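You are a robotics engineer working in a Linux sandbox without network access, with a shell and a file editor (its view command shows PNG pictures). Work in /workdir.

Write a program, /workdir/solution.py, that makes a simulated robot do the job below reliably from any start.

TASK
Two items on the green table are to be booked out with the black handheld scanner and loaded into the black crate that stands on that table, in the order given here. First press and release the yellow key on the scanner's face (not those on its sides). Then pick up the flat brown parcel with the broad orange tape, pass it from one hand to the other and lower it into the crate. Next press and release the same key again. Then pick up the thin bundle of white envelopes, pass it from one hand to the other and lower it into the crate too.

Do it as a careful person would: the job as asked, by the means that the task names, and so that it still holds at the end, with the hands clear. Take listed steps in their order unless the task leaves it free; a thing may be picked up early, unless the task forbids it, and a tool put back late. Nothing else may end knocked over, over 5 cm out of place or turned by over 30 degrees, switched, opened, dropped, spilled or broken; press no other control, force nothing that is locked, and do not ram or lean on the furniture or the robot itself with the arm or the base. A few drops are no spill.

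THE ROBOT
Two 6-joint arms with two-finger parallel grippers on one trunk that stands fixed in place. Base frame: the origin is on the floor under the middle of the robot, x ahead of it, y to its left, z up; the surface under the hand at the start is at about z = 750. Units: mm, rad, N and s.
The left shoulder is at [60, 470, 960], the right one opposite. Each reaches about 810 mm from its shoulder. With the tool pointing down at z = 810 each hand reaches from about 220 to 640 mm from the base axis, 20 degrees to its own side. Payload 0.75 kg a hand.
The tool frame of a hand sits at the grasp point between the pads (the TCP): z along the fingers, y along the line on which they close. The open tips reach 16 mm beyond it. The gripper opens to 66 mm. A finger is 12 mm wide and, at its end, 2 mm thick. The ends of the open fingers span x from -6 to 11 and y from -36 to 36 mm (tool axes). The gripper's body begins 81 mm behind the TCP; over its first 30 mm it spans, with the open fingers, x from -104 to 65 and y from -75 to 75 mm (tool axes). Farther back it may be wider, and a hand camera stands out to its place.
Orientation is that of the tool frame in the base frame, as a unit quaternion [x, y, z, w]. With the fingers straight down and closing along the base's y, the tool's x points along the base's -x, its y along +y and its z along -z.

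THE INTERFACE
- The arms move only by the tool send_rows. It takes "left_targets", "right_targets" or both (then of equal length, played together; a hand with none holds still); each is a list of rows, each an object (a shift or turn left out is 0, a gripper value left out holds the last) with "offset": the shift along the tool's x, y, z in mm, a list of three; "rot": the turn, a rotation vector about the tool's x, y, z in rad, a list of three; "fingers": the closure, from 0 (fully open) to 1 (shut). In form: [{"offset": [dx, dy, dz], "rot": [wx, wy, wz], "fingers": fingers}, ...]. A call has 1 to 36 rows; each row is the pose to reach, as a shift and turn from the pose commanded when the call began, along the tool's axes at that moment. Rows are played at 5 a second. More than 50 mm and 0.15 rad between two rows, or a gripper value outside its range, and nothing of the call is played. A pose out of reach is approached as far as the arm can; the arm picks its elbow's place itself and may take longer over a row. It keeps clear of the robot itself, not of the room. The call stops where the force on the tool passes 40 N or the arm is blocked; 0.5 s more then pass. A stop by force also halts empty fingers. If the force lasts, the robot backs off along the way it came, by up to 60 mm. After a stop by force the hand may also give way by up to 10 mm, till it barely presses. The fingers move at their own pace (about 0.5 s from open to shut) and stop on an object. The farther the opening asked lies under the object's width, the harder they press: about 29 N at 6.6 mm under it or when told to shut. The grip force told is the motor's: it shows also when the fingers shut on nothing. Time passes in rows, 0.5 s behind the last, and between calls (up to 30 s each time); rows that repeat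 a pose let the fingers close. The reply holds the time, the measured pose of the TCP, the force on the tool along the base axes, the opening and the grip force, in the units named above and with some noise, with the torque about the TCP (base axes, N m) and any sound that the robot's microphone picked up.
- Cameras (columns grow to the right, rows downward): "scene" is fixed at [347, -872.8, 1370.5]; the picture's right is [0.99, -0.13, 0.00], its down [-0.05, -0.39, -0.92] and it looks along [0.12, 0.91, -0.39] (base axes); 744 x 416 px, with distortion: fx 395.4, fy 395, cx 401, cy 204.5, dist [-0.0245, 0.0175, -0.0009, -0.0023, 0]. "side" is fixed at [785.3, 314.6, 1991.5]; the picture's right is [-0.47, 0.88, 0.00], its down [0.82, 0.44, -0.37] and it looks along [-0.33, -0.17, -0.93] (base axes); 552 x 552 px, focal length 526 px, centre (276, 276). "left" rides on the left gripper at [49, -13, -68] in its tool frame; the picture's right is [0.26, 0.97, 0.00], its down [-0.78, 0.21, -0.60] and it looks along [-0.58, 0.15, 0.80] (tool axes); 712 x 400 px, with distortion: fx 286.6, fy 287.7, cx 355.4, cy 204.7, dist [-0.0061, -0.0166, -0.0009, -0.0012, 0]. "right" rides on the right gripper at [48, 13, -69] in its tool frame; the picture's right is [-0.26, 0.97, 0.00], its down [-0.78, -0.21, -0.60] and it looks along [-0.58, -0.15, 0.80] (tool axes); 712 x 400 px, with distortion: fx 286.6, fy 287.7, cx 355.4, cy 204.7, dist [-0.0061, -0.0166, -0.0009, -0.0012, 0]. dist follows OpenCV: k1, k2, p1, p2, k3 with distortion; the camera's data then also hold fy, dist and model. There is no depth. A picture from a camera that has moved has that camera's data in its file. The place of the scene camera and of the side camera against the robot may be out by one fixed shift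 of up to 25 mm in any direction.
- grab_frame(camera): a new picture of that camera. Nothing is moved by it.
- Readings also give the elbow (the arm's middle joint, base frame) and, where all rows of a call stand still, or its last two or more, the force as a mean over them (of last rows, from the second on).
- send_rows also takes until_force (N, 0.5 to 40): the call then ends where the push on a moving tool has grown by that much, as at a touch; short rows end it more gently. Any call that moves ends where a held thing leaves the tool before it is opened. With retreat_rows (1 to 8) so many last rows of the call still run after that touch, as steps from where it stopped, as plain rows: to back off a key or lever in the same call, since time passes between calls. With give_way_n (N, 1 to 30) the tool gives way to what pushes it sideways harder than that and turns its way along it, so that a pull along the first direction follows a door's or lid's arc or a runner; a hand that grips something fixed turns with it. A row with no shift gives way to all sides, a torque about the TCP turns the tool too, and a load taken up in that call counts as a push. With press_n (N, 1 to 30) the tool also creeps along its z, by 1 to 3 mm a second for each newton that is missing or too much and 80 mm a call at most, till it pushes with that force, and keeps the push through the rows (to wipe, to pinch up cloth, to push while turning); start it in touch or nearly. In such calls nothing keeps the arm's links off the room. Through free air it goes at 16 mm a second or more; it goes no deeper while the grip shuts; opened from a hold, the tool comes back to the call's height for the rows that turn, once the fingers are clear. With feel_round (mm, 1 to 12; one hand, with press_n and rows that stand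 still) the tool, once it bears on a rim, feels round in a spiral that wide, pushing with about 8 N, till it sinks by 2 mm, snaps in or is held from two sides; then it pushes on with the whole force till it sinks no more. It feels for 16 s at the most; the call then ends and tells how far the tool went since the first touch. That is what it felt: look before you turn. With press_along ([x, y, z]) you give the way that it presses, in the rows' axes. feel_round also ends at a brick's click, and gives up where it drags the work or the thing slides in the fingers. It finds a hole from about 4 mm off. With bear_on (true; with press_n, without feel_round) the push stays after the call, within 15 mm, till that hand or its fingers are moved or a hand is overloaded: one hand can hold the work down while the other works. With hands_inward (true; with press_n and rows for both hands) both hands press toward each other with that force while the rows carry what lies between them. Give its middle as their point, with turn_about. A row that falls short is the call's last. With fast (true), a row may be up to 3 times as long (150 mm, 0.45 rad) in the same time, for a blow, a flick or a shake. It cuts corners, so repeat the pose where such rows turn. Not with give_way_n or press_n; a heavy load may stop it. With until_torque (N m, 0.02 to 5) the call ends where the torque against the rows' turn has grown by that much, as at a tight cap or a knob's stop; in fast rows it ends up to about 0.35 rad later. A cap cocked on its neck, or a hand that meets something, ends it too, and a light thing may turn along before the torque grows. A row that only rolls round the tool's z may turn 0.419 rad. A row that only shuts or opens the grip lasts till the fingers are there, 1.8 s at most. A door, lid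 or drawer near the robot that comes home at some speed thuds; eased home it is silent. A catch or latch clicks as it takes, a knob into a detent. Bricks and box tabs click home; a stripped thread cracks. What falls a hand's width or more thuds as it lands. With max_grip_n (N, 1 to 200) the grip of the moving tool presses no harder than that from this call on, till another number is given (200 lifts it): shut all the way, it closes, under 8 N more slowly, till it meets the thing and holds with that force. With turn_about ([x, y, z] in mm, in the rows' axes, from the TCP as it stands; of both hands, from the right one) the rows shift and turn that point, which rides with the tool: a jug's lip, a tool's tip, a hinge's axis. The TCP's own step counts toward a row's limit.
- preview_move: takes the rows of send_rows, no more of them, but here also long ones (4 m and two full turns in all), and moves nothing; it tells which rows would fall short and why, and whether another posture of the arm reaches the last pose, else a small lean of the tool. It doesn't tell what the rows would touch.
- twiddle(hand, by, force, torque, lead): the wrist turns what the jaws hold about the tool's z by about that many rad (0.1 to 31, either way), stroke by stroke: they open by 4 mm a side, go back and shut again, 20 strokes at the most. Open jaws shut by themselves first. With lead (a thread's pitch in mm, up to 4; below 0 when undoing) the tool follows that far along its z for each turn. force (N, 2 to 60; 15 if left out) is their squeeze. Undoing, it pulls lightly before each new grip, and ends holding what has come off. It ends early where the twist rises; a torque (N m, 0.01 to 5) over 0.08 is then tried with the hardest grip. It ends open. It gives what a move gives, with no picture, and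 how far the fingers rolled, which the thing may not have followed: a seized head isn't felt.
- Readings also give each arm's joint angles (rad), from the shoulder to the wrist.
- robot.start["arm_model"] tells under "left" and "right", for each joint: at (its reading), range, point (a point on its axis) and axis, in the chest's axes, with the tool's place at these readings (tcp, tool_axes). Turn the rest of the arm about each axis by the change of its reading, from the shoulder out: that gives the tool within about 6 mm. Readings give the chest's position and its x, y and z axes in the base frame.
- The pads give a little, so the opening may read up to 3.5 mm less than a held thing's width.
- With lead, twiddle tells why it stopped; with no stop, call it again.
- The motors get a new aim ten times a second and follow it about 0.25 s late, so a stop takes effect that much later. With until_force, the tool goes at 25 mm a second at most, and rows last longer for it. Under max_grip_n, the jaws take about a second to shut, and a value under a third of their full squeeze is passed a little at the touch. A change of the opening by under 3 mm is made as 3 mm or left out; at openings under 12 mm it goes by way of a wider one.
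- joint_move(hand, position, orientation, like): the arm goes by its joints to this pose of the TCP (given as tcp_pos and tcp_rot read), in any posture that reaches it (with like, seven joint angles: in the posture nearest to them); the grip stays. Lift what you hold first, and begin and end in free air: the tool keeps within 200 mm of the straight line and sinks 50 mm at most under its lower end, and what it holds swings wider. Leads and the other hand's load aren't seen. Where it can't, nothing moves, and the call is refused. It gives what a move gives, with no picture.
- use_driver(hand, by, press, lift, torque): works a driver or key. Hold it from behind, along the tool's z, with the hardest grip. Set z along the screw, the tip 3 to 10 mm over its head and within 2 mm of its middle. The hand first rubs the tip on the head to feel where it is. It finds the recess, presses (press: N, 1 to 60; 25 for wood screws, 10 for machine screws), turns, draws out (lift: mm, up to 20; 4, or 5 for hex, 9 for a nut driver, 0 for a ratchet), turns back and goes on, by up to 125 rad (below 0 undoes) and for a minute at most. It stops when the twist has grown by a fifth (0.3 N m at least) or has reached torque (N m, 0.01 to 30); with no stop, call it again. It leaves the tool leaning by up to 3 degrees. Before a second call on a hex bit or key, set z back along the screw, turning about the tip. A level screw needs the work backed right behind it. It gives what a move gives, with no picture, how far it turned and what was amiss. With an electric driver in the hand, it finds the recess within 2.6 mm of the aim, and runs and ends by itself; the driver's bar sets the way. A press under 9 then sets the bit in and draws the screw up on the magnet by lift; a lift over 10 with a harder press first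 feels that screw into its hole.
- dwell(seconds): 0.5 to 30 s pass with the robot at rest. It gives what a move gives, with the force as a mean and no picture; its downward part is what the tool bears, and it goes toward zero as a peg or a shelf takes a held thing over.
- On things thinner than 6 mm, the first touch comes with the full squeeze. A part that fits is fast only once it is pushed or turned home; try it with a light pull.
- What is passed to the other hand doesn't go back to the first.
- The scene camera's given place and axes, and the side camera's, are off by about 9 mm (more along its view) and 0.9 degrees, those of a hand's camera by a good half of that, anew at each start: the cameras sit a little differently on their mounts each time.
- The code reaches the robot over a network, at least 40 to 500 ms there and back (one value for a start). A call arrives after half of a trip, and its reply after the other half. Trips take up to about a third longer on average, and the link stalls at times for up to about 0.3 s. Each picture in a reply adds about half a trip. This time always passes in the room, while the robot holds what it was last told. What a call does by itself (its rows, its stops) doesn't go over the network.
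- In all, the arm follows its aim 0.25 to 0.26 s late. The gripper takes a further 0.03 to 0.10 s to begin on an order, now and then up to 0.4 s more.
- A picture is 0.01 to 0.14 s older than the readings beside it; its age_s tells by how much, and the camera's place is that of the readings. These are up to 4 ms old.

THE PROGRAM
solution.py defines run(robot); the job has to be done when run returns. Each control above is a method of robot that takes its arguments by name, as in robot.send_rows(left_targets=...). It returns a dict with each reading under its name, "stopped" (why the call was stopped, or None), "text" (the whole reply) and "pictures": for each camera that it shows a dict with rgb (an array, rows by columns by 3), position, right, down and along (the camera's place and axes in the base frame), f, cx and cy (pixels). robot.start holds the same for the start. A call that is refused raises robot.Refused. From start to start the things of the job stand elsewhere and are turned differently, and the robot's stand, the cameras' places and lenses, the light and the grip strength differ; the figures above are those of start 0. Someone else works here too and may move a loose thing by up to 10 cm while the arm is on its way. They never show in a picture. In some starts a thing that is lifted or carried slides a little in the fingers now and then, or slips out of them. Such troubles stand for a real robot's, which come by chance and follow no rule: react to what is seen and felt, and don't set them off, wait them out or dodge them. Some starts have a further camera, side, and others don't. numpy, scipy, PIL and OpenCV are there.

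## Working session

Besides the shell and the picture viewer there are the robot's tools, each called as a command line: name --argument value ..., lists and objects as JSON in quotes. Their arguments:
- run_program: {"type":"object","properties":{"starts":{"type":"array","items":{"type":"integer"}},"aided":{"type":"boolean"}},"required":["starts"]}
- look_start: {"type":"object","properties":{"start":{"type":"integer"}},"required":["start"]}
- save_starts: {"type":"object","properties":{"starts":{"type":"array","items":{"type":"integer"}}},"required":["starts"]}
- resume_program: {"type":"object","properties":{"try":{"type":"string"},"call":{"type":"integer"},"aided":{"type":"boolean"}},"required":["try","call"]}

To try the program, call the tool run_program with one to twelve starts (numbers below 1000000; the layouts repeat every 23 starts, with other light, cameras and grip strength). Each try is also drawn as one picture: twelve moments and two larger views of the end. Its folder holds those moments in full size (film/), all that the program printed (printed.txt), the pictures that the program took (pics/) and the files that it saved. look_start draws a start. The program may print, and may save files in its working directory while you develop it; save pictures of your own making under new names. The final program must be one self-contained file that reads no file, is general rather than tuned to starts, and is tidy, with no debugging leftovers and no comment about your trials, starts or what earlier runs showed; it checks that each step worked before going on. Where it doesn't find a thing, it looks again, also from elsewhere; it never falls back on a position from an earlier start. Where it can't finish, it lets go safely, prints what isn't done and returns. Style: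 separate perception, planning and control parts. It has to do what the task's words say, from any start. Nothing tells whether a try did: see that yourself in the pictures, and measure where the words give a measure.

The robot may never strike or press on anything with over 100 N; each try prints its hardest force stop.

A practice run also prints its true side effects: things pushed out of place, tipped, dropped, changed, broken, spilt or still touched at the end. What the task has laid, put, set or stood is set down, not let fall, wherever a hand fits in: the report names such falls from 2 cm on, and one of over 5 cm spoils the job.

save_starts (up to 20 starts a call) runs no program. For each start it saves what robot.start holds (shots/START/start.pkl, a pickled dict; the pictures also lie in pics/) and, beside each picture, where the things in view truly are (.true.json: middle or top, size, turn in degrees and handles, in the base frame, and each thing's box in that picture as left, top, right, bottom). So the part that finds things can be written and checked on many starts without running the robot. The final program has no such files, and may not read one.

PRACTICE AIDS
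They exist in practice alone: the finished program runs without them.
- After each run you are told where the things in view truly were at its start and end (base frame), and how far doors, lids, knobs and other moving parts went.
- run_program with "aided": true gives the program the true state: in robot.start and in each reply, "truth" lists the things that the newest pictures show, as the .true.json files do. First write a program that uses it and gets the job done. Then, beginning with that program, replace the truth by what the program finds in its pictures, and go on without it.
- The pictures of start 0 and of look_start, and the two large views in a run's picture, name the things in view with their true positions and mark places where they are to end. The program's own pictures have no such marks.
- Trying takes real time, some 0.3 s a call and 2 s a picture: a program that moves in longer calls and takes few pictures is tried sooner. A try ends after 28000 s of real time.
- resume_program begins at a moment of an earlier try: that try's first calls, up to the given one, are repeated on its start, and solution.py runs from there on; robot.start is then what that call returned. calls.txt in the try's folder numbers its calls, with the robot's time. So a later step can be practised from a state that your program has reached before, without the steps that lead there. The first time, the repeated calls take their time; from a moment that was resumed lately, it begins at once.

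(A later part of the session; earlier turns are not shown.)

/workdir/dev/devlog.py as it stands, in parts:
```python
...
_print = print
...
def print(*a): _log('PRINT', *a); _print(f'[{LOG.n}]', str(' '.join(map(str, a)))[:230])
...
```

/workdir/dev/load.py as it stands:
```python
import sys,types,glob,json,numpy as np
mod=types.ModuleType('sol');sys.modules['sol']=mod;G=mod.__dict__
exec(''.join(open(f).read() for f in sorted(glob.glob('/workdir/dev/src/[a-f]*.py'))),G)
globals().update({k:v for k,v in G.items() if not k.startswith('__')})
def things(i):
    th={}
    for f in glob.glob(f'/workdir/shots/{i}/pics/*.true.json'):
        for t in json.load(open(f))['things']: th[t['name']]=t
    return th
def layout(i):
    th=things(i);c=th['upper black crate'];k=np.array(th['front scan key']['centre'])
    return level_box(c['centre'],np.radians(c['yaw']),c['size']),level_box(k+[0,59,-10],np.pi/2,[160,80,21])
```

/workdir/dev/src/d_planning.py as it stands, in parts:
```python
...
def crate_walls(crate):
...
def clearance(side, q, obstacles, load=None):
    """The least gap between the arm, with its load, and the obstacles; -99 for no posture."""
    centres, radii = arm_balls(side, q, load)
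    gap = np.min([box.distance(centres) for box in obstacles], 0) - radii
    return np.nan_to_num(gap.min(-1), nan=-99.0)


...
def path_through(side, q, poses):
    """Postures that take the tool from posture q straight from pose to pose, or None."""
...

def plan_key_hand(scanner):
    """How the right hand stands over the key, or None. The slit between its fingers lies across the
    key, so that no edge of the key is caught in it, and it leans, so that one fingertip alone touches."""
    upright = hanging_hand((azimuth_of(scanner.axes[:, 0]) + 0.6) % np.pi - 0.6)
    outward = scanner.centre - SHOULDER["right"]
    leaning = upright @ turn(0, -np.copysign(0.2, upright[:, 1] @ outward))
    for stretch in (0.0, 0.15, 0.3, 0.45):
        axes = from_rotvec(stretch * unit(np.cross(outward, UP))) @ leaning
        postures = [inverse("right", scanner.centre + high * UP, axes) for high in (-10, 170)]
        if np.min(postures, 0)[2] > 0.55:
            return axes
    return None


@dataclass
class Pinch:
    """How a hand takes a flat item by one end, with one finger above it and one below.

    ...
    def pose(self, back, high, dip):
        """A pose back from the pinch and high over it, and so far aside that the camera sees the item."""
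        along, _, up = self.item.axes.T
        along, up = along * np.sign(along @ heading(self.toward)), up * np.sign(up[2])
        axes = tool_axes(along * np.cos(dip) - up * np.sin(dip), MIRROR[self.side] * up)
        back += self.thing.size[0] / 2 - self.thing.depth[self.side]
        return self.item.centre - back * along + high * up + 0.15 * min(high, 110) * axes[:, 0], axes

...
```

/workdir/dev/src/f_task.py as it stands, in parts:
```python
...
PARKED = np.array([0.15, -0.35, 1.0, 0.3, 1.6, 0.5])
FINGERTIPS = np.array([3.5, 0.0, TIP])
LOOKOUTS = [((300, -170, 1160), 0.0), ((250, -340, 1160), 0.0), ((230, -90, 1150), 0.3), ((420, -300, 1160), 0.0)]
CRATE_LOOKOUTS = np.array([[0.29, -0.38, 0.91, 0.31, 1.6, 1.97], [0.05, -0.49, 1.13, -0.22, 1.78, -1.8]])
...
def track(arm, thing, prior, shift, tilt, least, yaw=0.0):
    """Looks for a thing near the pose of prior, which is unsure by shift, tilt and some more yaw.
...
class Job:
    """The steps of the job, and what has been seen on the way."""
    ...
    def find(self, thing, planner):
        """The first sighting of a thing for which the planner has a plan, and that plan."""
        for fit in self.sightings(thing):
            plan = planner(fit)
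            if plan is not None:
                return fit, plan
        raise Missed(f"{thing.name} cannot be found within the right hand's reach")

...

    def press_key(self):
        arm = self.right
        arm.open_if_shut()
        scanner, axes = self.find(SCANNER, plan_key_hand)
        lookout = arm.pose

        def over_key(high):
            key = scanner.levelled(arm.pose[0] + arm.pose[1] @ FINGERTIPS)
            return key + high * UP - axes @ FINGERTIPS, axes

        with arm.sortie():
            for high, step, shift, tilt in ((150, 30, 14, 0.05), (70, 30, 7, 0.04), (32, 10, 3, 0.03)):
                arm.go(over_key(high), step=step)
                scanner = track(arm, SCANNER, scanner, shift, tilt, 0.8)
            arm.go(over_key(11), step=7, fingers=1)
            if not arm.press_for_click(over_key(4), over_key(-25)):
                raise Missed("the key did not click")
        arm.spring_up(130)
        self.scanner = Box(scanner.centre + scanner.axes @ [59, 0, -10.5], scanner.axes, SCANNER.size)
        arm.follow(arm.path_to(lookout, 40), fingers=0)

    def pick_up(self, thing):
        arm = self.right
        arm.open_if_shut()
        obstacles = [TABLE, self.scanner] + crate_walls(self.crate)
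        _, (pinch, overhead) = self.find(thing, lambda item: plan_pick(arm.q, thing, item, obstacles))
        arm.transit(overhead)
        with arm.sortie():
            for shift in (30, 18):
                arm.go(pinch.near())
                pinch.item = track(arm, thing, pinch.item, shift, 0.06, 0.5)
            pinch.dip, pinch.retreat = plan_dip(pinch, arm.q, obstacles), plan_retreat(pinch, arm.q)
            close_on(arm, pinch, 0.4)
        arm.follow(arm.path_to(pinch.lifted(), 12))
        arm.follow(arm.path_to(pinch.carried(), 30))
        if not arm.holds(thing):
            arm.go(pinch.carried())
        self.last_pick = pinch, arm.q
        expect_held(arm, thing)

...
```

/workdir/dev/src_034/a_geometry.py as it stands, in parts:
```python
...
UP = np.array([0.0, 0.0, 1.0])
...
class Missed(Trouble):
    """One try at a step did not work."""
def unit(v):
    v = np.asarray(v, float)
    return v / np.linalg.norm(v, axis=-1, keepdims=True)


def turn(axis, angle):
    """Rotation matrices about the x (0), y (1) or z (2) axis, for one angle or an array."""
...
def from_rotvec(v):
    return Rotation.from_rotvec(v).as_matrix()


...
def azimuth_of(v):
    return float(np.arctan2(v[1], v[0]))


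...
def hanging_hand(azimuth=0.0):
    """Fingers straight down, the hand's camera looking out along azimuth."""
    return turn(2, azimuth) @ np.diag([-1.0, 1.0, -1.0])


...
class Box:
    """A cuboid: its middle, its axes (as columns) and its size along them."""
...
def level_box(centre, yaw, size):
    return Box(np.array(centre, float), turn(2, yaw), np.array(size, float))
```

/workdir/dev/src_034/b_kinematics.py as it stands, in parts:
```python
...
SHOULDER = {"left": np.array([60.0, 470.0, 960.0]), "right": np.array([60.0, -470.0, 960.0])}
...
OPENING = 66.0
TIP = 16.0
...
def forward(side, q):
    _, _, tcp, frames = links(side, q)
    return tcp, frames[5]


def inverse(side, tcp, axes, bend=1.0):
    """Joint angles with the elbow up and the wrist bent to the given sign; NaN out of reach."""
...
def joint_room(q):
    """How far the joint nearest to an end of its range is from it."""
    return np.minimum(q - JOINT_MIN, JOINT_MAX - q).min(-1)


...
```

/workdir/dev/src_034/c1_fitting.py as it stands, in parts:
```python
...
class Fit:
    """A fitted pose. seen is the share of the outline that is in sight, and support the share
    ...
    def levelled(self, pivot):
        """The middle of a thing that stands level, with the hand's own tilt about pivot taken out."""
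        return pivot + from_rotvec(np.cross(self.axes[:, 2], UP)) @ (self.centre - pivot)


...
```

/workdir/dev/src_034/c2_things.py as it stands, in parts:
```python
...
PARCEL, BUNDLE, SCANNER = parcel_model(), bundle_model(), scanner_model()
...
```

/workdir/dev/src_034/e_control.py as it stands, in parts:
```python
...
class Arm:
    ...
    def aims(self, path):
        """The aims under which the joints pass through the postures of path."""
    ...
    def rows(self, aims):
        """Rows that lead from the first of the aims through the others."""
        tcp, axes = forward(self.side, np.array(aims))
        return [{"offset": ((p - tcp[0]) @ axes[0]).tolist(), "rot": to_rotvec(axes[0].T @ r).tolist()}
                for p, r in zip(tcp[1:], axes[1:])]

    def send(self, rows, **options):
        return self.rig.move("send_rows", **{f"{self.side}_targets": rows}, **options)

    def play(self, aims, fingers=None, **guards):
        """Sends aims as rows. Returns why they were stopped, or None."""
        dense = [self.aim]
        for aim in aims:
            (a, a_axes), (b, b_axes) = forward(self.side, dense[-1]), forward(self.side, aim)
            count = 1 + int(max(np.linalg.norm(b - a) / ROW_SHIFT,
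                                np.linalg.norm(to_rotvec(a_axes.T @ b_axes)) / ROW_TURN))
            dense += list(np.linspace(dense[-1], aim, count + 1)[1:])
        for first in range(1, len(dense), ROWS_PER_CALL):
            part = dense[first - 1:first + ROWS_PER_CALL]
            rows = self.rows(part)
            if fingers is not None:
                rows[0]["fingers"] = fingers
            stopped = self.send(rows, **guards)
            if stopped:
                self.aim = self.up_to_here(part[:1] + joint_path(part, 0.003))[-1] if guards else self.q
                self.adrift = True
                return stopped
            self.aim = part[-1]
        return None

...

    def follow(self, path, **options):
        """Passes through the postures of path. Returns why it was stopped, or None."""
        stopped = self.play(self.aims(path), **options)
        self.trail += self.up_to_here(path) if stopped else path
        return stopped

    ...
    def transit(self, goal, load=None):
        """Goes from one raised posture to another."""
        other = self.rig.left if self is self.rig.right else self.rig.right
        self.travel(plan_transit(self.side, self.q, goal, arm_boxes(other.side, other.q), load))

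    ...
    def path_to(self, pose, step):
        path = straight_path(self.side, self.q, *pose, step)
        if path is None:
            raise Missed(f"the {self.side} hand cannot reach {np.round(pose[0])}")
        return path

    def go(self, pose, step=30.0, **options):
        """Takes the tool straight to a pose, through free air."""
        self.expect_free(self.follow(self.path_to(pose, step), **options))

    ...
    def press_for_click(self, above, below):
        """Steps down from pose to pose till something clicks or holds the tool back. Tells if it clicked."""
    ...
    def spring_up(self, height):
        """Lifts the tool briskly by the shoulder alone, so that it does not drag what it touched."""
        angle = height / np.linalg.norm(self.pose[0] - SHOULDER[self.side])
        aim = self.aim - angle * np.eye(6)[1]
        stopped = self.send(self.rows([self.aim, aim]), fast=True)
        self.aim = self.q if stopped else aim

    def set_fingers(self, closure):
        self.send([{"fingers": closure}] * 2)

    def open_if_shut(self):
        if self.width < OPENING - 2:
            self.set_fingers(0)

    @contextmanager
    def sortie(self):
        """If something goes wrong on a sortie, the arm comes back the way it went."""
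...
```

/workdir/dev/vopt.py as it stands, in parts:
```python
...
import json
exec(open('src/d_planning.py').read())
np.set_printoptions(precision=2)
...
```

run_program --starts '[2995,2022,2023,2020]'

```text
start 2995: the program ran to its end; ended at 569 s after 548 calls; force stops 0; side effects: none; picture: runs/039_start2995/film.png
truly, at the start (base frame, mm): front scan key middle [410.0, -189.0, 770.0], slid to -0.0 (shut 0.0, open 1.0); orange-taped parcel middle [330.0, -400.0, 890.0], turned -90.0 degrees; upper black crate middle [631.0, 147.0, 901.0], turned 0.0 degrees; bundle of envelopes middle [616.0, -170.0, 848.0], turned 0.0 degrees; big parcel middle [608.0, -438.0, 988.0], turned -66.0 degrees; small upright parcel middle [330.0, -400.0, 812.0], turned -90.0 degrees; square parcel middle [596.0, -424.0, 839.0], turned -60.0 degrees
truly, at the end (base frame, mm): front scan key middle [410.0, -189.0, 770.0], slid to -0.0 (shut 0.0, open 1.0); orange-taped parcel middle [330.0, -400.0, 890.0], turned -90.0 degrees; upper black crate middle [631.0, 147.0, 901.0], turned 0.0 degrees; bundle of envelopes middle [616.0, -170.0, 848.0], turned 0.0 degrees
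truly, parts that move: front scan key slides from 0 (shut) to 1 (open) mm: -0 at the start, -0 to 1.2 on the way, -0 at the end; left scan key slides from 0 (shut) to 1 (open) mm: -0 at the start, -0 to -0 on the way, -0 at the end
o 20 | p - | s 20,20,20,20 | t -

start 2022: the program ran to its end; ended at 601 s after 518 calls; force stops 0; side effects: none; picture: runs/039_start2022/film.png
truly, at the start (base frame, mm): front scan key middle [460.0, -139.0, 770.0], slid to -0.0 (shut 0.0, open 1.0); orange-taped parcel middle [380.0, -350.0, 890.0], turned -90.0 degrees; upper black crate middle [606.0, 356.0, 901.0], turned 173.0 degrees; bundle of envelopes middle [666.0, -120.0, 848.0], turned 0.0 degrees; small upright parcel middle [380.0, -350.0, 812.0], turned -90.0 degrees; big parcel middle [658.0, -388.0, 988.0], turned -66.0 degrees
truly, at the end (base frame, mm): front scan key middle [460.0, -139.0, 770.0], slid to -0.0 (shut 0.0, open 1.0); orange-taped parcel middle [380.0, -350.0, 890.0], turned -90.0 degrees; upper black crate middle [606.0, 356.0, 901.0], turned 173.0 degrees; bundle of envelopes middle [666.0, -120.0, 848.0], turned 0.0 degrees
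truly, parts that move: front scan key slides from 0 (shut) to 1 (open) mm: -0 at the start, -0 to 1.2 on the way, -0 at the end; left scan key slides from 0 (shut) to 1 (open) mm: -0 at the start, -0 to -0 on the way, -0 at the end
o - | p - | s - | t 40,30,20

start 2023: the program ran to its end; ended at 706 s after 539 calls; force stops 0; side effects: none; picture: runs/039_start2023/film.png
truly, at the start (base frame, mm): front scan key middle [460.0, -139.0, 770.0], slid to -0.0 (shut 0.0, open 1.0); orange-taped parcel middle [380.0, -350.0, 890.0], turned -90.0 degrees; upper black crate middle [622.0, 318.0, 901.0], turned 111.0 degrees; bundle of envelopes middle [666.0, -120.0, 848.0], turned 0.0 degrees; small upright parcel middle [380.0, -350.0, 812.0], turned -90.0 degrees; big parcel middle [658.0, -388.0, 988.0], turned -66.0 degrees
truly, at the end (base frame, mm): front scan key middle [461.0, -139.0, 770.0], slid to -0.0 (shut 0.0, open 1.0); orange-taped parcel middle [380.0, -350.0, 890.0], turned -90.0 degrees; upper black crate middle [622.0, 318.0, 901.0], turned 111.0 degrees; bundle of envelopes middle [666.0, -120.0, 848.0], turned 0.0 degrees
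truly, parts that move: front scan key slides from 0 (shut) to 1 (open) mm: -0 at the start, -0 to 1.2 on the way, -0 at the end; left scan key slides from 0 (shut) to 1 (open) mm: -0 at the start, -0 to -0 on the way, -0 at the end
o 30 | p 11 | s 20 | t 11

start 2020: the program ran to its end; ended at 642 s after 568 calls; force stops 0; side effects: none; picture: runs/039_start2020/film.png
truly, at the start (base frame, mm): front scan key middle [460.0, -189.0, 770.0], slid to -0.0 (shut 0.0, open 1.0); orange-taped parcel middle [380.0, -400.0, 890.0], turned -90.0 degrees; upper black crate middle [608.0, 316.0, 901.0], turned -169.0 degrees; bundle of envelopes middle [666.0, -170.0, 848.0], turned 0.0 degrees; small upright parcel middle [380.0, -400.0, 812.0], turned -90.0 degrees; big parcel middle [658.0, -438.0, 988.0], turned -66.0 degrees
truly, at the end (base frame, mm): front scan key middle [460.0, -189.0, 770.0], slid to -0.0 (shut 0.0, open 1.0); orange-taped parcel middle [380.0, -400.0, 890.0], turned -90.0 degrees; upper black crate middle [608.0, 316.0, 901.0], turned -169.0 degrees; bundle of envelopes middle [666.0, -170.0, 848.0], turned 0.0 degrees
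truly, parts that move: front scan key slides from 0 (shut) to 1 (open) mm: -0 at the start, -0 to 1.2 on the way, -0 at the end; left scan key slides from 0 (shut) to 1 (open) mm: -0 at the start, -0 to -0 on the way, -0 at the end
o 20 | p - | s - | t 20,11,20
```

```bash
cd /workdir/dev; cp -r src src_039; python - <<'E'
p='src/d_planning.py';s=open(p).read()
old=s[s.index('def plan_key_hand('):s.index('@dataclass\nclass Pinch')]
new='''def plan_key_hand(scanner):
    """How the open right hand stands over the key, with the point of it that touches, or None.

    It leans both ways, so that one corner of one fingertip is lowest: on a broader seat the key chatters."""
    upright = hanging_hand((azimuth_of(scanner.axes[:, 0]) + 0.6) % np.pi - 0.6)
    outward = scanner.centre - SHOULDER["right"]
    lower = -np.sign(upright[:, 1] @ outward)
    leaning = upright @ turn(0, 0.35 * lower) @ turn(1, 0.2)
    for stretch in (0.0, 0.15, 0.3):
        axes = from_rotvec(stretch * unit(np.cross(outward, UP))) @ leaning
        postures = [inverse("right", scanner.centre + high * UP, axes) for high in (-10, 170)]
        if np.min(postures, 0)[2] > 0.55:
            return axes, np.array([1.0, lower * (OPENING / 2 + 1), TIP])
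    return None


'''
s=s.replace(old,new);open(p,'w').write(s)
p='src/f_task.py';s=open(p).read()
old=s[s.index('    def press_key(self):'):s.index('    def pick_up(')]
new='''    def press_key(self):
        arm = self.right
        scanner, (axes, fingertip) = self.find(SCANNER, plan_key_hand)
        lookout = arm.pose

        def over_key(high, point=fingertip):
            key = scanner.levelled(arm.pose[0] + arm.pose[1] @ point)
            return key + high * UP - axes @ point, axes

        with arm.sortie():
            for high, step, shift, tilt in ((150, 30, 14, 0.05), (80, 30, 7, 0.04), (40, 10, 3, 0.03)):
                arm.go(over_key(high, fingertip * [1, 0, 1]), step=step)
                scanner = track(arm, SCANNER, scanner, shift, tilt, 0.8)
            arm.go(over_key(32), step=12)
            arm.go(over_key(11), step=7)
            if not arm.press_for_click(over_key(4), over_key(-25)):
                raise Missed("the key did not click")
        arm.spring_up(130)
        self.scanner = Box(scanner.centre + scanner.axes @ [59, 0, -10.5], scanner.axes, SCANNER.size)
        arm.follow(arm.path_to(lookout, 40))

'''
s=s.replace(old,new).replace("FINGERTIPS = np.array([3.5, 0.0, TIP])\n","")
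s=s.replace('''        arm.open_if_shut()
        obstacles''','''        if arm.width < OPENING - 2:
            arm.set_fingers(0)
        obstacles''')
open(p,'w').write(s)
p='src/e_control.py';s=open(p).read()
s=s.replace('''    def open_if_shut(self):
        if self.width < OPENING - 2:
            self.set_fingers(0)

''','')
s=s.replace("def play(self, aims, fingers=None, **guards):","def play(self, aims, **guards):")
s=s.replace('''            rows = self.rows(part)
            if fingers is not None:
                rows[0]["fingers"] = fingers
            stopped = self.send(rows, **guards)
''','''            stopped = self.send(self.rows(part), **guards)
''')
s=s.replace('''    def follow(self, path, **options):''','''    def follow(self, path, **guards):''').replace("self.play(self.aims(path), **options)","self.play(self.aims(path), **guards)")
s=s.replace("def go(self, pose, step=30.0, **options):","def go(self, pose, step=30.0):").replace("self.follow(self.path_to(pose, step), **options))","self.follow(self.path_to(pose, step)))")
open(p,'w').write(s)
E
grep -n "fingers\|open_if" src/[ef]*.py; python - <<'E'
import sys; sys.path.insert(0,'/workdir/dev')
from load import *
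for i in range(23):
    crate,sc=layout(i);th=things(i);k=np.array(th['front scan key']['centre']);o=k-[460,-139,770]
    axes,tip=plan_key_hand(Fit(k,turn(2,np.pi/2),1,1))
    q0=inverse("right",np.array([300.,-170,1160]),hanging_hand(0))
    P=[(k+h*UP-axes@pt,axes) for h,pt in((150,tip*[1,0,1]),(80,tip*[1,0,1]),(40,tip*[1,0,1]),(32,tip),(0,tip))]
    path=path_through('right',q0,P);up=path[-1]-np.linspace(0,130/490,8)[:,None]*np.eye(6)[1]
    back=path_through('right',up[-1],[forward('right',q0)]);al=np.vstack([path,up,back])
    ob={'crate':crate_walls(crate),'parcel':[level_box(o+[380,-350,890],np.pi/2,PARCEL.size)],'env':[level_box(o+[666,-120,848],0,BUNDLE.size)],'held':[level_box(o+[670,-150,795],0,[147,145,91])]}
    print(i,{n:round(clearance('right',al,b).min()) for n,b in ob.items()},round(joint_room(al).min(),2),round(al[:,4].min(),2),end='; ')
E
```

```text
src/e_control.py:182:    def set_fingers(self, closure):
src/e_control.py:183:        self.send([{"fingers": closure}] * 2)
src/f_task.py:41:    arm.set_fingers(1)
src/f_task.py:43:        arm.set_fingers(0)
src/f_task.py:54:    arm.set_fingers(0)
src/f_task.py:135:            arm.set_fingers(0)
src/f_task.py:167:        giver.set_fingers(0)
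src/f_task.py:224:            self.left.set_fingers(0)
src/f_task.py:242:            self.right.set_fingers(0)
0 {'crate': 178, 'parcel': 59, 'env': 17, 'held': 59} 0.24 1.02; 1 {'crate': 100, 'parcel': 59, 'env': 18, 'held': 61} 0.24 1.09; 2 {'crate': 58, 'parcel': 59, 'env': 15, 'held': 59} 0.24 0.9; 3 {'crate': 206, 'parcel': 59, 'env': 15, 'held': 59} 0.24 0.9; 4 {'crate': 187, 'parcel': 59, 'env': 15, 'held': 58} 0.24 0.85; 5 {'crate': 27, 'parcel': 59, 'env': 15, 'held': 58} 0.24 0.85; 6 {'crate': 81, 'parcel': 59, 'env': 17, 'held': 59} 0.24 1.02; 7 {'crate': 145, 'parcel': 59, 'env': 15, 'held': 58} 0.24 0.85; 8 {'crate': 70, 'parcel': 59, 'env': 16, 'held': 60} 0.24 0.96; 9 {'crate': 135, 'parcel': 59, 'env': 17, 'held': 59} 0.24 1.02; 10 {'crate': 169, 'parcel': 59, 'env': 15, 'held': 59} 0.24 0.9; 11 {'crate': 192, 'parcel': 59, 'env': 15, 'held': 59} 0.24 0.9; 12 {'crate': 48, 'parcel': 59, 'env': 15, 'held': 58} 0.24 0.85; 13 {'crate': 45, 'parcel': 59, 'env': 17, 'held': 59} 0.24 1.02; 14 {'crate': 57, 'parcel': 59, 'env': 17, 'held': 59} 0.24 1.02; 15 {'crate': 190, 'parcel': 59, 'env': 18, 'held': 61} 0.24 1.09; 16 {'crate': 78, 'parcel': 59, 'env': 17, 'held': 59} 0.24 1.02; 17 {'crate': 153, 'parcel': 59, 'env': 15, 'held': 59} 0.24 0.9; 18 {'crate': 95, 'parcel': 59, 'env': 17, 'held': 59} 0.24 1.02; 19 {'crate': 156, 'parcel': 59, 'env': 15, 'held': 59} 0.24 0.9; 20 {'crate': 59, 'parcel': 59, 'env': 15, 'held': 59} 0.24 0.9; 21 {'crate': 202, 'parcel': 59, 'env': 17, 'held': 59} 0.24 1.02; 22 {'crate': 85, 'parcel': 59, 'env': 17, 'held': 59} 0.24 1.02; 
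```

```bash
cd /workdir/dev; python - <<'E'
import sys; sys.path.insert(0,'/workdir/dev')
from load import *
for i in (0,5):
    crate,sc=layout(i);th=things(i);k=np.array(th['front scan key']['centre']);o=k-[460,-139,770]
    env=[level_box(o+[666,-120,848],0,BUNDLE.size)]
    axes,tip=plan_key_hand(Fit(k,turn(2,np.pi/2),1,1));c=tip*[1,0,1]
    old=hanging_hand(np.pi/2)@turn(0,0.2)
    for name,A,T in (('new',axes,tip),('old',old,c)):
        P=[inverse('right',k+h*UP-A@pt,A) for h,pt in((150,c),(80,c),(40,c),(32,T),(0,T))]
        up=P[-1]-np.linspace(0,130/490,8)[:,None]*np.eye(6)[1]
        print(i,name,clearance('right',np.array(P),env).round(),clearance('right',up,env).round(),'crate',clearance('right',np.array(P),crate_walls(crate)).round(),clearance('right',up,crate_walls(crate)).round())
E
```

```text
0 new [98. 58. 56. 25. 23.] [23. 21. 18. 17. 30. 49. 70. 91.] crate [198. 198. 198. 182. 182.] [182. 180. 179. 178. 179. 180. 182. 185.]
0 old [92. 55. 49. 47. 42.] [42. 41. 43. 43. 41. 48. 62. 80.] crate [214. 213. 213. 213. 213.] [213. 212. 211. 211. 212. 213. 215. 218.]
5 new [98. 58. 56. 25. 23.] [23. 21. 18. 15. 21. 36. 54. 72.] crate [34. 34. 34. 30. 30.] [30. 29. 28. 27. 27. 28. 29. 31.]
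5 old [92. 55. 49. 47. 42.] [42. 40. 42. 42. 39. 41. 50. 63.] crate [56. 56. 56. 56. 56.] [56. 55. 54. 54. 54. 55. 56. 58.]
```

```bash
cd /workdir/dev; python - <<'E'
p='src/d_planning.py';s=open(p).read()
s=s.replace('''"""How the open right hand stands over the key, with the point of it that touches, or None.''','''"""How the half-open right hand stands over the key, with the point of it that touches, or None.''')
s=s.replace("lower * (OPENING / 2 + 1), TIP","lower * (OPENING / 4 + 1), TIP")
open(p,'w').write(s)
p='src/f_task.py';s=open(p).read()
old=s[s.index("            arm.go(over_key(32), step=12)"):s.index('    def pick_up(')]
new='''            arm.set_fingers(0.5)
            arm.go(over_key(28), step=10)
            arm.go(over_key(11), step=7)
            clicked = arm.press_for_click(over_key(4), over_key(-25))
        arm.spring_up(130)
        arm.set_fingers(0)
        arm.follow(arm.path_to(lookout, 40))
        if not clicked:
            raise Missed("the key did not click")
        self.scanner = Box(scanner.centre + scanner.axes @ [59, 0, -10.5], scanner.axes, SCANNER.size)

'''
s=s.replace(old,new);open(p,'w').write(s)
E
cat > t_key3.py <<'E'

def _do(self):
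    res = []
    for rep in range(14):
        c0 = self.rig.clicks
        try: self.press_key()
        except Missed as m: _print(m)
        res.append(self.rig.clicks - c0); del LOG.log[(9 if rep else 99):]
    _print(res, 'width', self.right.width)
    self.right.transit(PARKED)
Job.steps = lambda self: [('keys', _do, self)]
E
python - <<'E'
import sys; sys.path.insert(0,'/workdir/dev')
from load import *
for i in (0,5):
    crate,sc=layout(i);th=things(i);k=np.array(th['front scan key']['centre']);o=k-[460,-139,770]
    env=[level_box(o+[666,-120,848],0,BUNDLE.size)]
    axes,tip=plan_key_hand(Fit(k,turn(2,np.pi/2),1,1));c=tip*[1,0,1]
    P=[inverse('right',k+h*UP-axes@pt,axes) for h,pt in((150,c),(80,c),(40,c),(28,tip),(0,tip))]
    up=P[-1]-np.linspace(0,130/490,8)[:,None]*np.eye(6)[1]
    print(i,clearance('right',np.array(P),env).round(),clearance('right',up,env).round(),'crate',clearance('right',up,crate_walls(crate)).round())
E
python mock2.py 5 | tail -3; ./build.sh devlog.py t_key3.py
```

```text
0 [98. 58. 56. 40. 37.] [37. 37. 34. 30. 35. 49. 66. 86.] crate [190. 188. 186. 185. 186. 187. 188. 191.]
5 [98. 58. 56. 40. 37.] [37. 37. 34. 30. 30. 38. 52. 68.] crate [30. 29. 27. 27. 26. 27. 28. 29.]
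Trying again, as the key did not click.
Stopped, as the key did not click. Not done: pressing the key for the parcel; passing the parcel from hand to hand; lowering the parcel into the crate; pressing the key for the envelopes; passing the envelopes from hand to hand; lowering the envelopes into the crate.
 t 124 cpu 1
```

```bash
cd /workdir/dev; ls; wc -l src/*; cat build.sh; cat t_key3.py; grep -n "16" mock.py | head -20
```

```text
audit.py
build.sh
crates.pkl
devlog.py
err1.py
err2.py
feas.py
feas2.py
feas3.py
feas4.py
finderr.py
fing.py
fing2.py
fing3.py
fitstat.py
foot.py
kin.py
load.py
mock.py
mock2.py
mont.py
ov.py
p1.py
p2.py
p3.py
p4.py
p5.py
pdev.py
pr.sh
proto_base.py
scal.py
showlog.py
src
src_016
src_025
src_033
src_034
src_039
study.py
t_fault.py
t_key.py
t_key2.py
t_key3.py
t_letgo.py
tb.py
tb2.py
tb3.py
tb4.py
tb5.py
tb6.py
tb7.py
tb8.py
tc.py
tc2.py
tplan.py
ts.py
vis.py
vopt.py
  115 src/a_geometry.py
  105 src/b_kinematics.py
  202 src/c1_fitting.py
  131 src/c2_things.py
   35 src/c3_crate.py
  378 src/d_planning.py
  195 src/e_control.py
  268 src/f_task.py
 1429 total
#!/bin/bash
# build.sh [extra parts] -> /workdir/solution.py
cd /workdir/dev; cat src/[a-f]*.py "$@" > /workdir/solution.py

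def _do(self):
    res = []
    for rep in range(14):
        c0 = self.rig.clicks
        try: self.press_key()
        except Missed as m: _print(m)
        res.append(self.rig.clicks - c0); del LOG.log[(9 if rep else 99):]
    _print(res, 'width', self.right.width)
    self.right.transit(PARKED)
Job.steps = lambda self: [('keys', _do, self)]
15:        s.obst={'crate':G['crate_walls'](lb(c['centre'],np.radians(c['yaw']),c['size'])),'big':[lb(o+[658,-388,988],-1.152,[200,190,120]),lb(o+[646,-374,839],-1.047,[150,168,178])],
16:          'tall':[lb(o+[842,-93,860],0,[130,130,222])],'scanner':[lb(o+[460,-80,760],0,[80,160,21])],'table':[lb([700,0,700],0,[1000,1500,100])],'upright':[lb(o+[380,-350,812],0,[85,85,125])],'heldp':[lb(o+[670,-150,795],0,[147,145,91])]}
21:        if np.linalg.norm(np.array(r['right_tcp_pos'])-s.th['front scan key']['centre'])<16: r['heard']='click'
```

```bash
cd /workdir/dev; cat src/f_task.py
```

```text
# ======================================================================================
# The job
# ======================================================================================

ATTEMPTS = 4
HANDOVER = np.array([340.0, 0.0, 1230.0])
PARKED = np.array([0.15, -0.35, 1.0, 0.3, 1.6, 0.5])
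LOOKOUTS = [((300, -170, 1160), 0.0), ((250, -340, 1160), 0.0), ((230, -90, 1150), 0.3), ((420, -300, 1160), 0.0)]
CRATE_LOOKOUTS = np.array([[0.29, -0.38, 0.91, 0.31, 1.6, 1.97], [0.05, -0.49, 1.13, -0.22, 1.78, -1.8]])
CRATE_WATCH = np.array([0.61, -0.05, 1.19, -0.11, 1.1, -1.66])


def attempt(step, *arguments):
    """Does a step, anew where it was missed."""
    for _ in range(ATTEMPTS - 1):
        try:
            return step(*arguments)
        except Missed as miss:
            print(f"Trying again, as {miss}.")
    return step(*arguments)


def track(arm, thing, prior, shift, tilt, least, yaw=0.0):
    """Looks for a thing near the pose of prior, which is unsure by shift, tilt and some more yaw.
    At least that share of its outline has to fit."""
    fit = fit_near(arm.look(), thing.outline, prior, [shift] * 3 + [tilt, tilt, tilt + yaw], tries=8)
    if fit.support < least or fit.seen < 0.3:
        raise Missed(f"the {arm.side} camera does not show {thing.name} where expected")
    return fit


def expect_held(arm, thing):
    if not arm.holds(thing):
        raise Missed(f"the {arm.side} hand has lost {thing.name}")


def close_on(arm, pinch, least):
    arm.go(pinch.lined_up(65), step=20)
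    pinch.item = track(arm, pinch.thing, pinch.item, 4, 0.02, least)
    arm.go(pinch.lined_up(0), step=12)
    arm.set_fingers(1)
    if not arm.holds(pinch.thing):
        arm.set_fingers(0)
        raise Missed(f"the {arm.side} hand did not catch hold of {pinch.thing.name}")


def guide_down(arm, plan):
    """Stands the held item on its foot, and lets it down on the lower finger."""
    tcp, axes = plan.touch
    arm.go((tcp + 25 * UP, axes), step=8)
    arm.feel((tcp - 25 * UP, axes), 9)
    if arm.pose[0][2] > tcp[2] + 12:
        arm.feel((tcp - 15 * UP, axes), 9)
    arm.set_fingers(0)
    arm.go(plan.finish, step=10)
    arm.go(drawn_clear(*plan.finish), step=10)


class Job:
    """The steps of the job, and what has been seen on the way."""

    def __init__(self, robot):
        self.rig = Rig(robot)
        self.left, self.right = self.rig.left, self.rig.right
        self.crate = self.crate_as_watched = self.scanner = self.last_pick = None
        self.contents = []

    def steps(self):
        yield "finding the crate", self.find_crate
        for thing in (PARCEL, BUNDLE):
            yield f"pressing the key for {thing.name}", self.press_key
            yield f"passing {thing.name} from hand to hand", self.pass_to_left, thing
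            yield f"lowering {thing.name} into the crate", self.put_in_crate, thing

    def sightings(self, thing):
        """Looks for a thing from one place after another. Doubtful sightings come last."""
        doubtful = []
        for place, azimuth in LOOKOUTS:
            self.right.transit(inverse("right", np.array(place, float), hanging_hand(azimuth)))
            fit = search(self.right.look(), thing, WORK_ZONE)
            if fit and fit.support > 0.72 and fit.seen > 0.7:
                yield fit
            elif fit and fit.support > 0.62 and fit.seen > 0.5:
                doubtful.append(fit)
        yield from sorted(doubtful, key=Fit.merit, reverse=True)

    def find(self, thing, planner):
        """The first sighting of a thing for which the planner has a plan, and that plan."""
        for fit in self.sightings(thing):
            plan = planner(fit)
            if plan is not None:
                return fit, plan
        raise Missed(f"{thing.name} cannot be found within the right hand's reach")

    def find_crate(self):
        """The left camera places the crate for the left arm. The right one notes how it sees it."""
        fits = []
        for q in CRATE_LOOKOUTS:
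            self.left.transit(q)
            fits.append((search_crate(black_and_vivid(self.left.look()), CRATE_AREA, 240, 0.035), self.left.pose[0]))
            if fits[-1][0].support > 0.72:
                break
        fit, pivot = max(fits, key=lambda entry: entry[0].merit())
        if fit.support < 0.5:
            raise Missed("the crate cannot be found")
        self.crate = stood_on_table(fit, pivot)
        self.left.transit(PARKED)
        self.right.transit(CRATE_WATCH)
        self.crate_as_watched = search_crate(black_and_vivid(self.right.look()), self.crate, 45, 0.035)

    def press_key(self):
        arm = self.right
        scanner, (axes, fingertip) = self.find(SCANNER, plan_key_hand)
        lookout = arm.pose

        def over_key(high, point=fingertip):
            key = scanner.levelled(arm.pose[0] + arm.pose[1] @ point)
            return key + high * UP - axes @ point, axes

        with arm.sortie():
            for high, step, shift, tilt in ((150, 30, 14, 0.05), (80, 30, 7, 0.04), (40, 10, 3, 0.03)):
                arm.go(over_key(high, fingertip * [1, 0, 1]), step=step)
                scanner = track(arm, SCANNER, scanner, shift, tilt, 0.8)
            arm.set_fingers(0.5)
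            arm.go(over_key(28), step=10)
            arm.go(over_key(11), step=7)
            clicked = arm.press_for_click(over_key(4), over_key(-25))
        arm.spring_up(130)
        arm.set_fingers(0)
        arm.follow(arm.path_to(lookout, 40))
        if not clicked:
            raise Missed("the key did not click")
        self.scanner = Box(scanner.centre + scanner.axes @ [59, 0, -10.5], scanner.axes, SCANNER.size)

    def pick_up(self, thing):
        arm = self.right
        if arm.width < OPENING - 2:
            arm.set_fingers(0)
        obstacles = [TABLE, self.scanner] + crate_walls(self.crate)
        _, (pinch, overhead) = self.find(thing, lambda item: plan_pick(arm.q, thing, item, obstacles))
        arm.transit(overhead)
        with arm.sortie():
            for shift in (30, 18):
                arm.go(pinch.near())
                pinch.item = track(arm, thing, pinch.item, shift, 0.06, 0.5)
            pinch.dip, pinch.retreat = plan_dip(pinch, arm.q, obstacles), plan_retreat(pinch, arm.q)
            close_on(arm, pinch, 0.4)
        arm.follow(arm.path_to(pinch.lifted(), 12))
        arm.follow(arm.path_to(pinch.carried(), 30))
        if not arm.holds(thing):
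            arm.go(pinch.carried())
        self.last_pick = pinch, arm.q
        expect_held(arm, thing)

    def hand_over(self, thing):
        giver, taker = self.right, self.left
        reach = thing.size[0] / 2 - thing.depth["right"]
        offer = inverse("right", HANDOVER - [0, reach, 0], flat_hand(np.pi / 2, 0.0))
        giver.transit(offer, load_balls(thing.size, thing.depth["right"]))
        expect_held(giver, thing)
        tcp, axes = giver.pose
        item = Box(tcp + reach * axes[:, 2], axes[:, [2, 0, 1]], thing.size)
        pinch = Pinch("left", thing, item, -np.pi / 2)
        taker.transit(inverse("left", *pinch.pose(100, 110, 0.35)))
        with taker.sortie():
            pinch.item = track(taker, thing, pinch.item, 25, 0.09, 0.53, yaw=0.11)
            taker.go(pinch.pose(80, 55, 0.15))
            pinch.item = track(taker, thing, pinch.item, 6, 0.03, 0.45)
            close_on(taker, pinch, 0.2)
        giver.set_fingers(0)
        tcp, axes = giver.pose
        giver.follow(giver.path_to((tcp - 60 * axes[:, 2], axes), 15))
        giver.follow(giver.path_to((tcp - 120 * axes[:, 2] + 70 * UP, flat_hand(np.pi / 2, 0.25)), 30))

    def pass_to_left(self, thing):
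        if not self.right.holds(thing):
            self.pick_up(thing)
        self.hand_over(thing)

    def recheck_crate(self):
        """Looks whether the crate still stands where it stood, and follows it if not."""
        self.right.transit(CRATE_WATCH)
        view, before = black_and_vivid(self.right.look()), self.crate_as_watched
        if fit_near(view, CRATE_OUTLINE, before, [3] * 3 + [0.008] * 3).support > 0.75 * before.support:
            return
        now = search_crate(view, before, 150, 0.008)
        shift = (now.centre - before.centre) * [1, 1, 0]
        swing = turn(2, (azimuth_of(now.axes[:, 0]) - azimuth_of(before.axes[:, 0]) + np.pi / 2) % np.pi - np.pi / 2)
        if now.support > 0.7 * before.support and (np.linalg.norm(shift) > 12 or abs(swing[0, 1]) > 0.05):
            self.crate, *self.contents = (
                Box(self.crate.centre + shift + swing @ (box.centre - self.crate.centre), swing @ box.axes, box.size)
                for box in [self.crate] + self.contents)
            self.crate_as_watched = now
            raise Missed("the crate has been moved")

    def set_down(self, thing):
        arm = self.left
        plan = plan_set_down(arm.q, self.crate, thing.size, thing.depth["left"], self.contents)
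        arm.travel(plan.route[:3])
        self.recheck_crate()
        expect_held(arm, thing)
        with arm.sortie():
            arm.travel(plan.route[2:])
            guide_down(arm, plan)
        arm.travel(plan_route("left", [arm.q, plan.route[3], plan.route[2]], crate_walls(self.crate))[0])
        return plan.resting

    def seen_in_crate(self, thing, spot):
        arm = self.left
        floor = Box(self.crate.centre - 120 * UP, self.crate.axes, self.crate.size * [1.2, 1.2, 0.3])
        for place in (spot, self.crate.world([110, 0, -140]), self.crate.world([-110, 0, -140])):
            arm.transit(plan_look_into(self.crate, place, arm.q))
            fit = search(arm.look(), thing, floor, tilt=0.1)
            if fit and fit.support > 0.65:
                return Box(fit.centre, fit.axes, thing.size)
        return None

    def put_in_crate(self, thing):
        if self.left.holds(thing):
            resting = self.set_down(thing)
            seen = self.seen_in_crate(thing, resting.centre)
            if not seen:
                print(f"Let go of {thing.name} on the crate's floor, but cannot make that out there.")
            elif np.linalg.norm(seen.centre - resting.centre) > 60:
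                resting = seen
        else:
            self.left.set_fingers(0)
            resting = self.seen_in_crate(thing, self.crate.centre - 140 * UP)
            if not resting:
                raise Trouble(f"{thing.name} fell outside the crate")
        self.contents.append(resting)
        self.left.transit(PARKED)

    def let_go(self):
        """The right hand puts its item back where it was. The left one lays it on the table."""
        if not self.last_pick:
            return
        pinch, carried = self.last_pick
        thing = pinch.thing
        if self.right.holds(thing):
            tcp, axes = pinch.lined_up(0)
            self.right.transit(carried, load_balls(thing.size, thing.depth["right"]))
            self.right.go(pinch.lifted())
            self.right.go((tcp, axes), step=8)
            self.right.set_fingers(0)
            for pose in (pinch.lined_up(65), pinch.near(), pinch.overhead()):
                self.right.go(pose)
        elif self.left.holds(thing):
            plan = plan_lay_aside(self.left.q, thing.size, thing.depth["left"], [self.crate, self.scanner])
            self.right.transit(PARKED)
            self.left.travel(plan.route)
            guide_down(self.left, plan)
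            self.left.travel(plan.route[::-1])


def run(robot):
    job = Job(robot)
    steps = list(job.steps())
    try:
        while steps:
            attempt(*steps[0][1:])
            steps.pop(0)
    except Trouble as trouble:
        print(f"Stopped, as {trouble}. Not done: {'; '.join(name for name, *_ in steps)}.")
        try:
            job.let_go()
        except Trouble as hindrance:
            print(f"Could not put the item down and draw back, as {hindrance}.")
```

```bash
cd /workdir/dev; sed -i "s/\['centre'\])<16: r\['heard'\]/['centre'])<26: r['heard']/" mock.py; ./build.sh devlog.py; timeout 500 python mock2.py 0 2>&1 | tail -20; cat src/e_control.py
```

```text
start 0
  CLOSE right scanner -12 [ 495. -113.  912.]
  CLOSE right table 8 [ 495. -113.  912.] dip 0 1.0 -10.0 dip 10 -1.0 110.0 t 197 cpu 4
# ======================================================================================
# Control
# ======================================================================================

# A joint comes to rest off its aim: it sags under its load, and friction holds it short.
SAG_PER_TORQUE = np.array([0.0, 3.2, 1.8, 0.0, 0.0, 0.0]) / 1000
STICKING = np.array([4.0, 6.0, 6.0, 3.0, 5.0, 6.0]) / 1000
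STICKING_PER_TORQUE = np.array([0.0, 2.2, 1.2, 6.0, 3.0, 0.0]) / 1000
ROW_SHIFT, ROW_TURN, ROWS_PER_CALL = 45.0, 0.135, 36


class Rig:
    """The link to the robot, with its newest readings and the number of clicks heard so far."""

    def __init__(self, robot):
        self.robot = robot
        self.readings = robot.start
        self.clicks = 0
        self.left, self.right = Arm(self, "left"), Arm(self, "right")

    def ask(self, control, **arguments):
        try:
            reply = getattr(self.robot, control)(**arguments)
        except self.robot.Refused as refusal:
            raise Missed(f"{control} was refused: {refusal}") from refusal
        self.clicks += (reply.get("heard") or "").count("click")
        return reply

    def move(self, control, **arguments):
        """Returns why the move was stopped, or None."""
        self.readings = self.ask(control, **arguments)
        return self.readings["stopped"]


class Arm:
    """One arm, led through joint postures with its sag and friction allowed for."""

    def __init__(self, rig, side):
        self.rig, self.side = rig, side
        self.aim = self.q
        self.adrift = True
        self.trail = []
        self.camera = HandCamera(side)
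        self.camera.view(rig.readings["pictures"][side], *self.pose, self.width)

    def reading(self, name):
        return self.rig.readings[f"{self.side}_{name}"]

    @property
    def q(self):
        return np.delete(self.reading("joint angles"), 2)

    @property
    def pose(self):
        return forward(self.side, self.q)

    @property
    def width(self):
        return self.reading("width")

    def holds(self, thing):
        return -6 < self.width - thing.size[2] < 15

    def look(self):
        picture = self.rig.ask("grab_frame", camera=self.side)["pictures"][self.side]
        return self.camera.view(picture, *self.pose, self.width)

    def aims(self, path):
        """The aims under which the joints pass through the postures of path."""
        before, lag, aims = self.q, self.q - self.aim, []
        for q in path:
            torque = gravity_torque(self.side, q)
            sticking = STICKING + STICKING_PER_TORQUE * np.abs(torque)
            lag = np.where(np.abs(q - before) > 7e-4,
                           SAG_PER_TORQUE * torque - np.sign(q - before) * sticking, lag)
            aims.append(np.clip(q - lag, JOINT_MIN + 0.01, JOINT_MAX - 0.01))
            before = q
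        return aims

    def swing(self, q):
        """Goes to a posture by the joints, through free air."""
        aim, = self.aims([q])
        tcp, axes = forward(self.side, aim)
        stopped = self.rig.move("joint_move", hand=self.side, position=tcp.tolist(),
                                orientation=Rotation.from_matrix(axes).as_quat().tolist(),
                                like=np.insert(aim, 2, 0.0).tolist())
        self.aim, self.adrift = (self.q, True) if stopped else (aim, False)
        self.expect_free(stopped)

    def rows(self, aims):
        """Rows that lead from the first of the aims through the others."""
        tcp, axes = forward(self.side, np.array(aims))
        return [{"offset": ((p - tcp[0]) @ axes[0]).tolist(), "rot": to_rotvec(axes[0].T @ r).tolist()}
                for p, r in zip(tcp[1:], axes[1:])]

    def send(self, rows, **options):
        return self.rig.move("send_rows", **{f"{self.side}_targets": rows}, **options)

    def play(self, aims, **guards):
        """Sends aims as rows. Returns why they were stopped, or None."""
        dense = [self.aim]
        for aim in aims:
            (a, a_axes), (b, b_axes) = forward(self.side, dense[-1]), forward(self.side, aim)
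            count = 1 + int(max(np.linalg.norm(b - a) / ROW_SHIFT,
                                np.linalg.norm(to_rotvec(a_axes.T @ b_axes)) / ROW_TURN))
            dense += list(np.linspace(dense[-1], aim, count + 1)[1:])
        for first in range(1, len(dense), ROWS_PER_CALL):
            part = dense[first - 1:first + ROWS_PER_CALL]
            stopped = self.send(self.rows(part), **guards)
            if stopped:
                self.aim = self.up_to_here(part[:1] + joint_path(part, 0.003))[-1] if guards else self.q
                self.adrift = True
                return stopped
            self.aim = part[-1]
        return None

    def up_to_here(self, path):
        """The part of a path that ends nearest to where the tool is."""
        gaps = np.linalg.norm(forward(self.side, np.array(path))[0] - self.pose[0], axis=-1)
        return path[:gaps.argmin() + 1]

    def follow(self, path, **guards):
        """Passes through the postures of path. Returns why it was stopped, or None."""
        stopped = self.play(self.aims(path), **guards)
        self.trail += self.up_to_here(path) if stopped else path
        return stopped

    def travel(self, corners):
        """Goes through the corners of a route. Rows cannot tell a straight wrist which way to bend,
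        so that stretch is crossed by the joints."""
        path = joint_path([self.q, *corners[1:]], 0.08)
        if self.adrift:
            self.swing(path[0])
        if self.q[4] * path[-1][4] < 0:
            bend = np.sign(self.q[4])
            before = [q for q in path if bend * q[4] > 0.3]
            path = [q for q in path if bend * q[4] < -0.3] or path[-1:]
            self.expect_free(self.follow(before))
            self.swing(path.pop(0))
        self.expect_free(self.follow(path))

    def transit(self, goal, load=None):
        """Goes from one raised posture to another."""
        other = self.rig.left if self is self.rig.right else self.rig.right
        self.travel(plan_transit(self.side, self.q, goal, arm_boxes(other.side, other.q), load))

    def expect_free(self, stopped):
        if stopped:
            raise Missed(f"the {self.side} arm was stopped: {stopped}")

    def path_to(self, pose, step):
        path = straight_path(self.side, self.q, *pose, step)
        if path is None:
            raise Missed(f"the {self.side} hand cannot reach {np.round(pose[0])}")
        return path

    def go(self, pose, step=30.0):
        """Takes the tool straight to a pose, through free air."""
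        self.expect_free(self.follow(self.path_to(pose, step)))

    def feel(self, pose, force):
        """Takes the tool slowly toward a pose, till it is pushed back with that force."""
        self.follow(self.path_to(pose, 4.0), until_force=force)

    def press_for_click(self, above, below):
        """Steps down from pose to pose till something clicks or holds the tool back. Tells if it clicked."""
        clicks, path = self.rig.clicks, self.path_to(above, 3.5)
        path += straight_path(self.side, path[-1], *below, 2.5) or []
        for q, aim in zip(path, self.aims(path)):
            stopped = self.play([aim])
            if stopped or self.rig.clicks > clicks or self.pose[0][2] - forward(self.side, q)[0][2] > 10:
                break
        return self.rig.clicks > clicks

    def spring_up(self, height):
        """Lifts the tool briskly by the shoulder alone, so that it does not drag what it touched."""
        angle = height / np.linalg.norm(self.pose[0] - SHOULDER[self.side])
        aim = self.aim - angle * np.eye(6)[1]
        stopped = self.send(self.rows([self.aim, aim]), fast=True)
        self.aim = self.q if stopped else aim

    def set_fingers(self, closure):
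        self.send([{"fingers": closure}] * 2)

    @contextmanager
    def sortie(self):
        """If something goes wrong on a sortie, the arm comes back the way it went."""
        self.trail = [self.q]
        try:
            yield
        except Trouble:
            self.follow(thinned(self.side, self.trail[::-1]))
            raise
```

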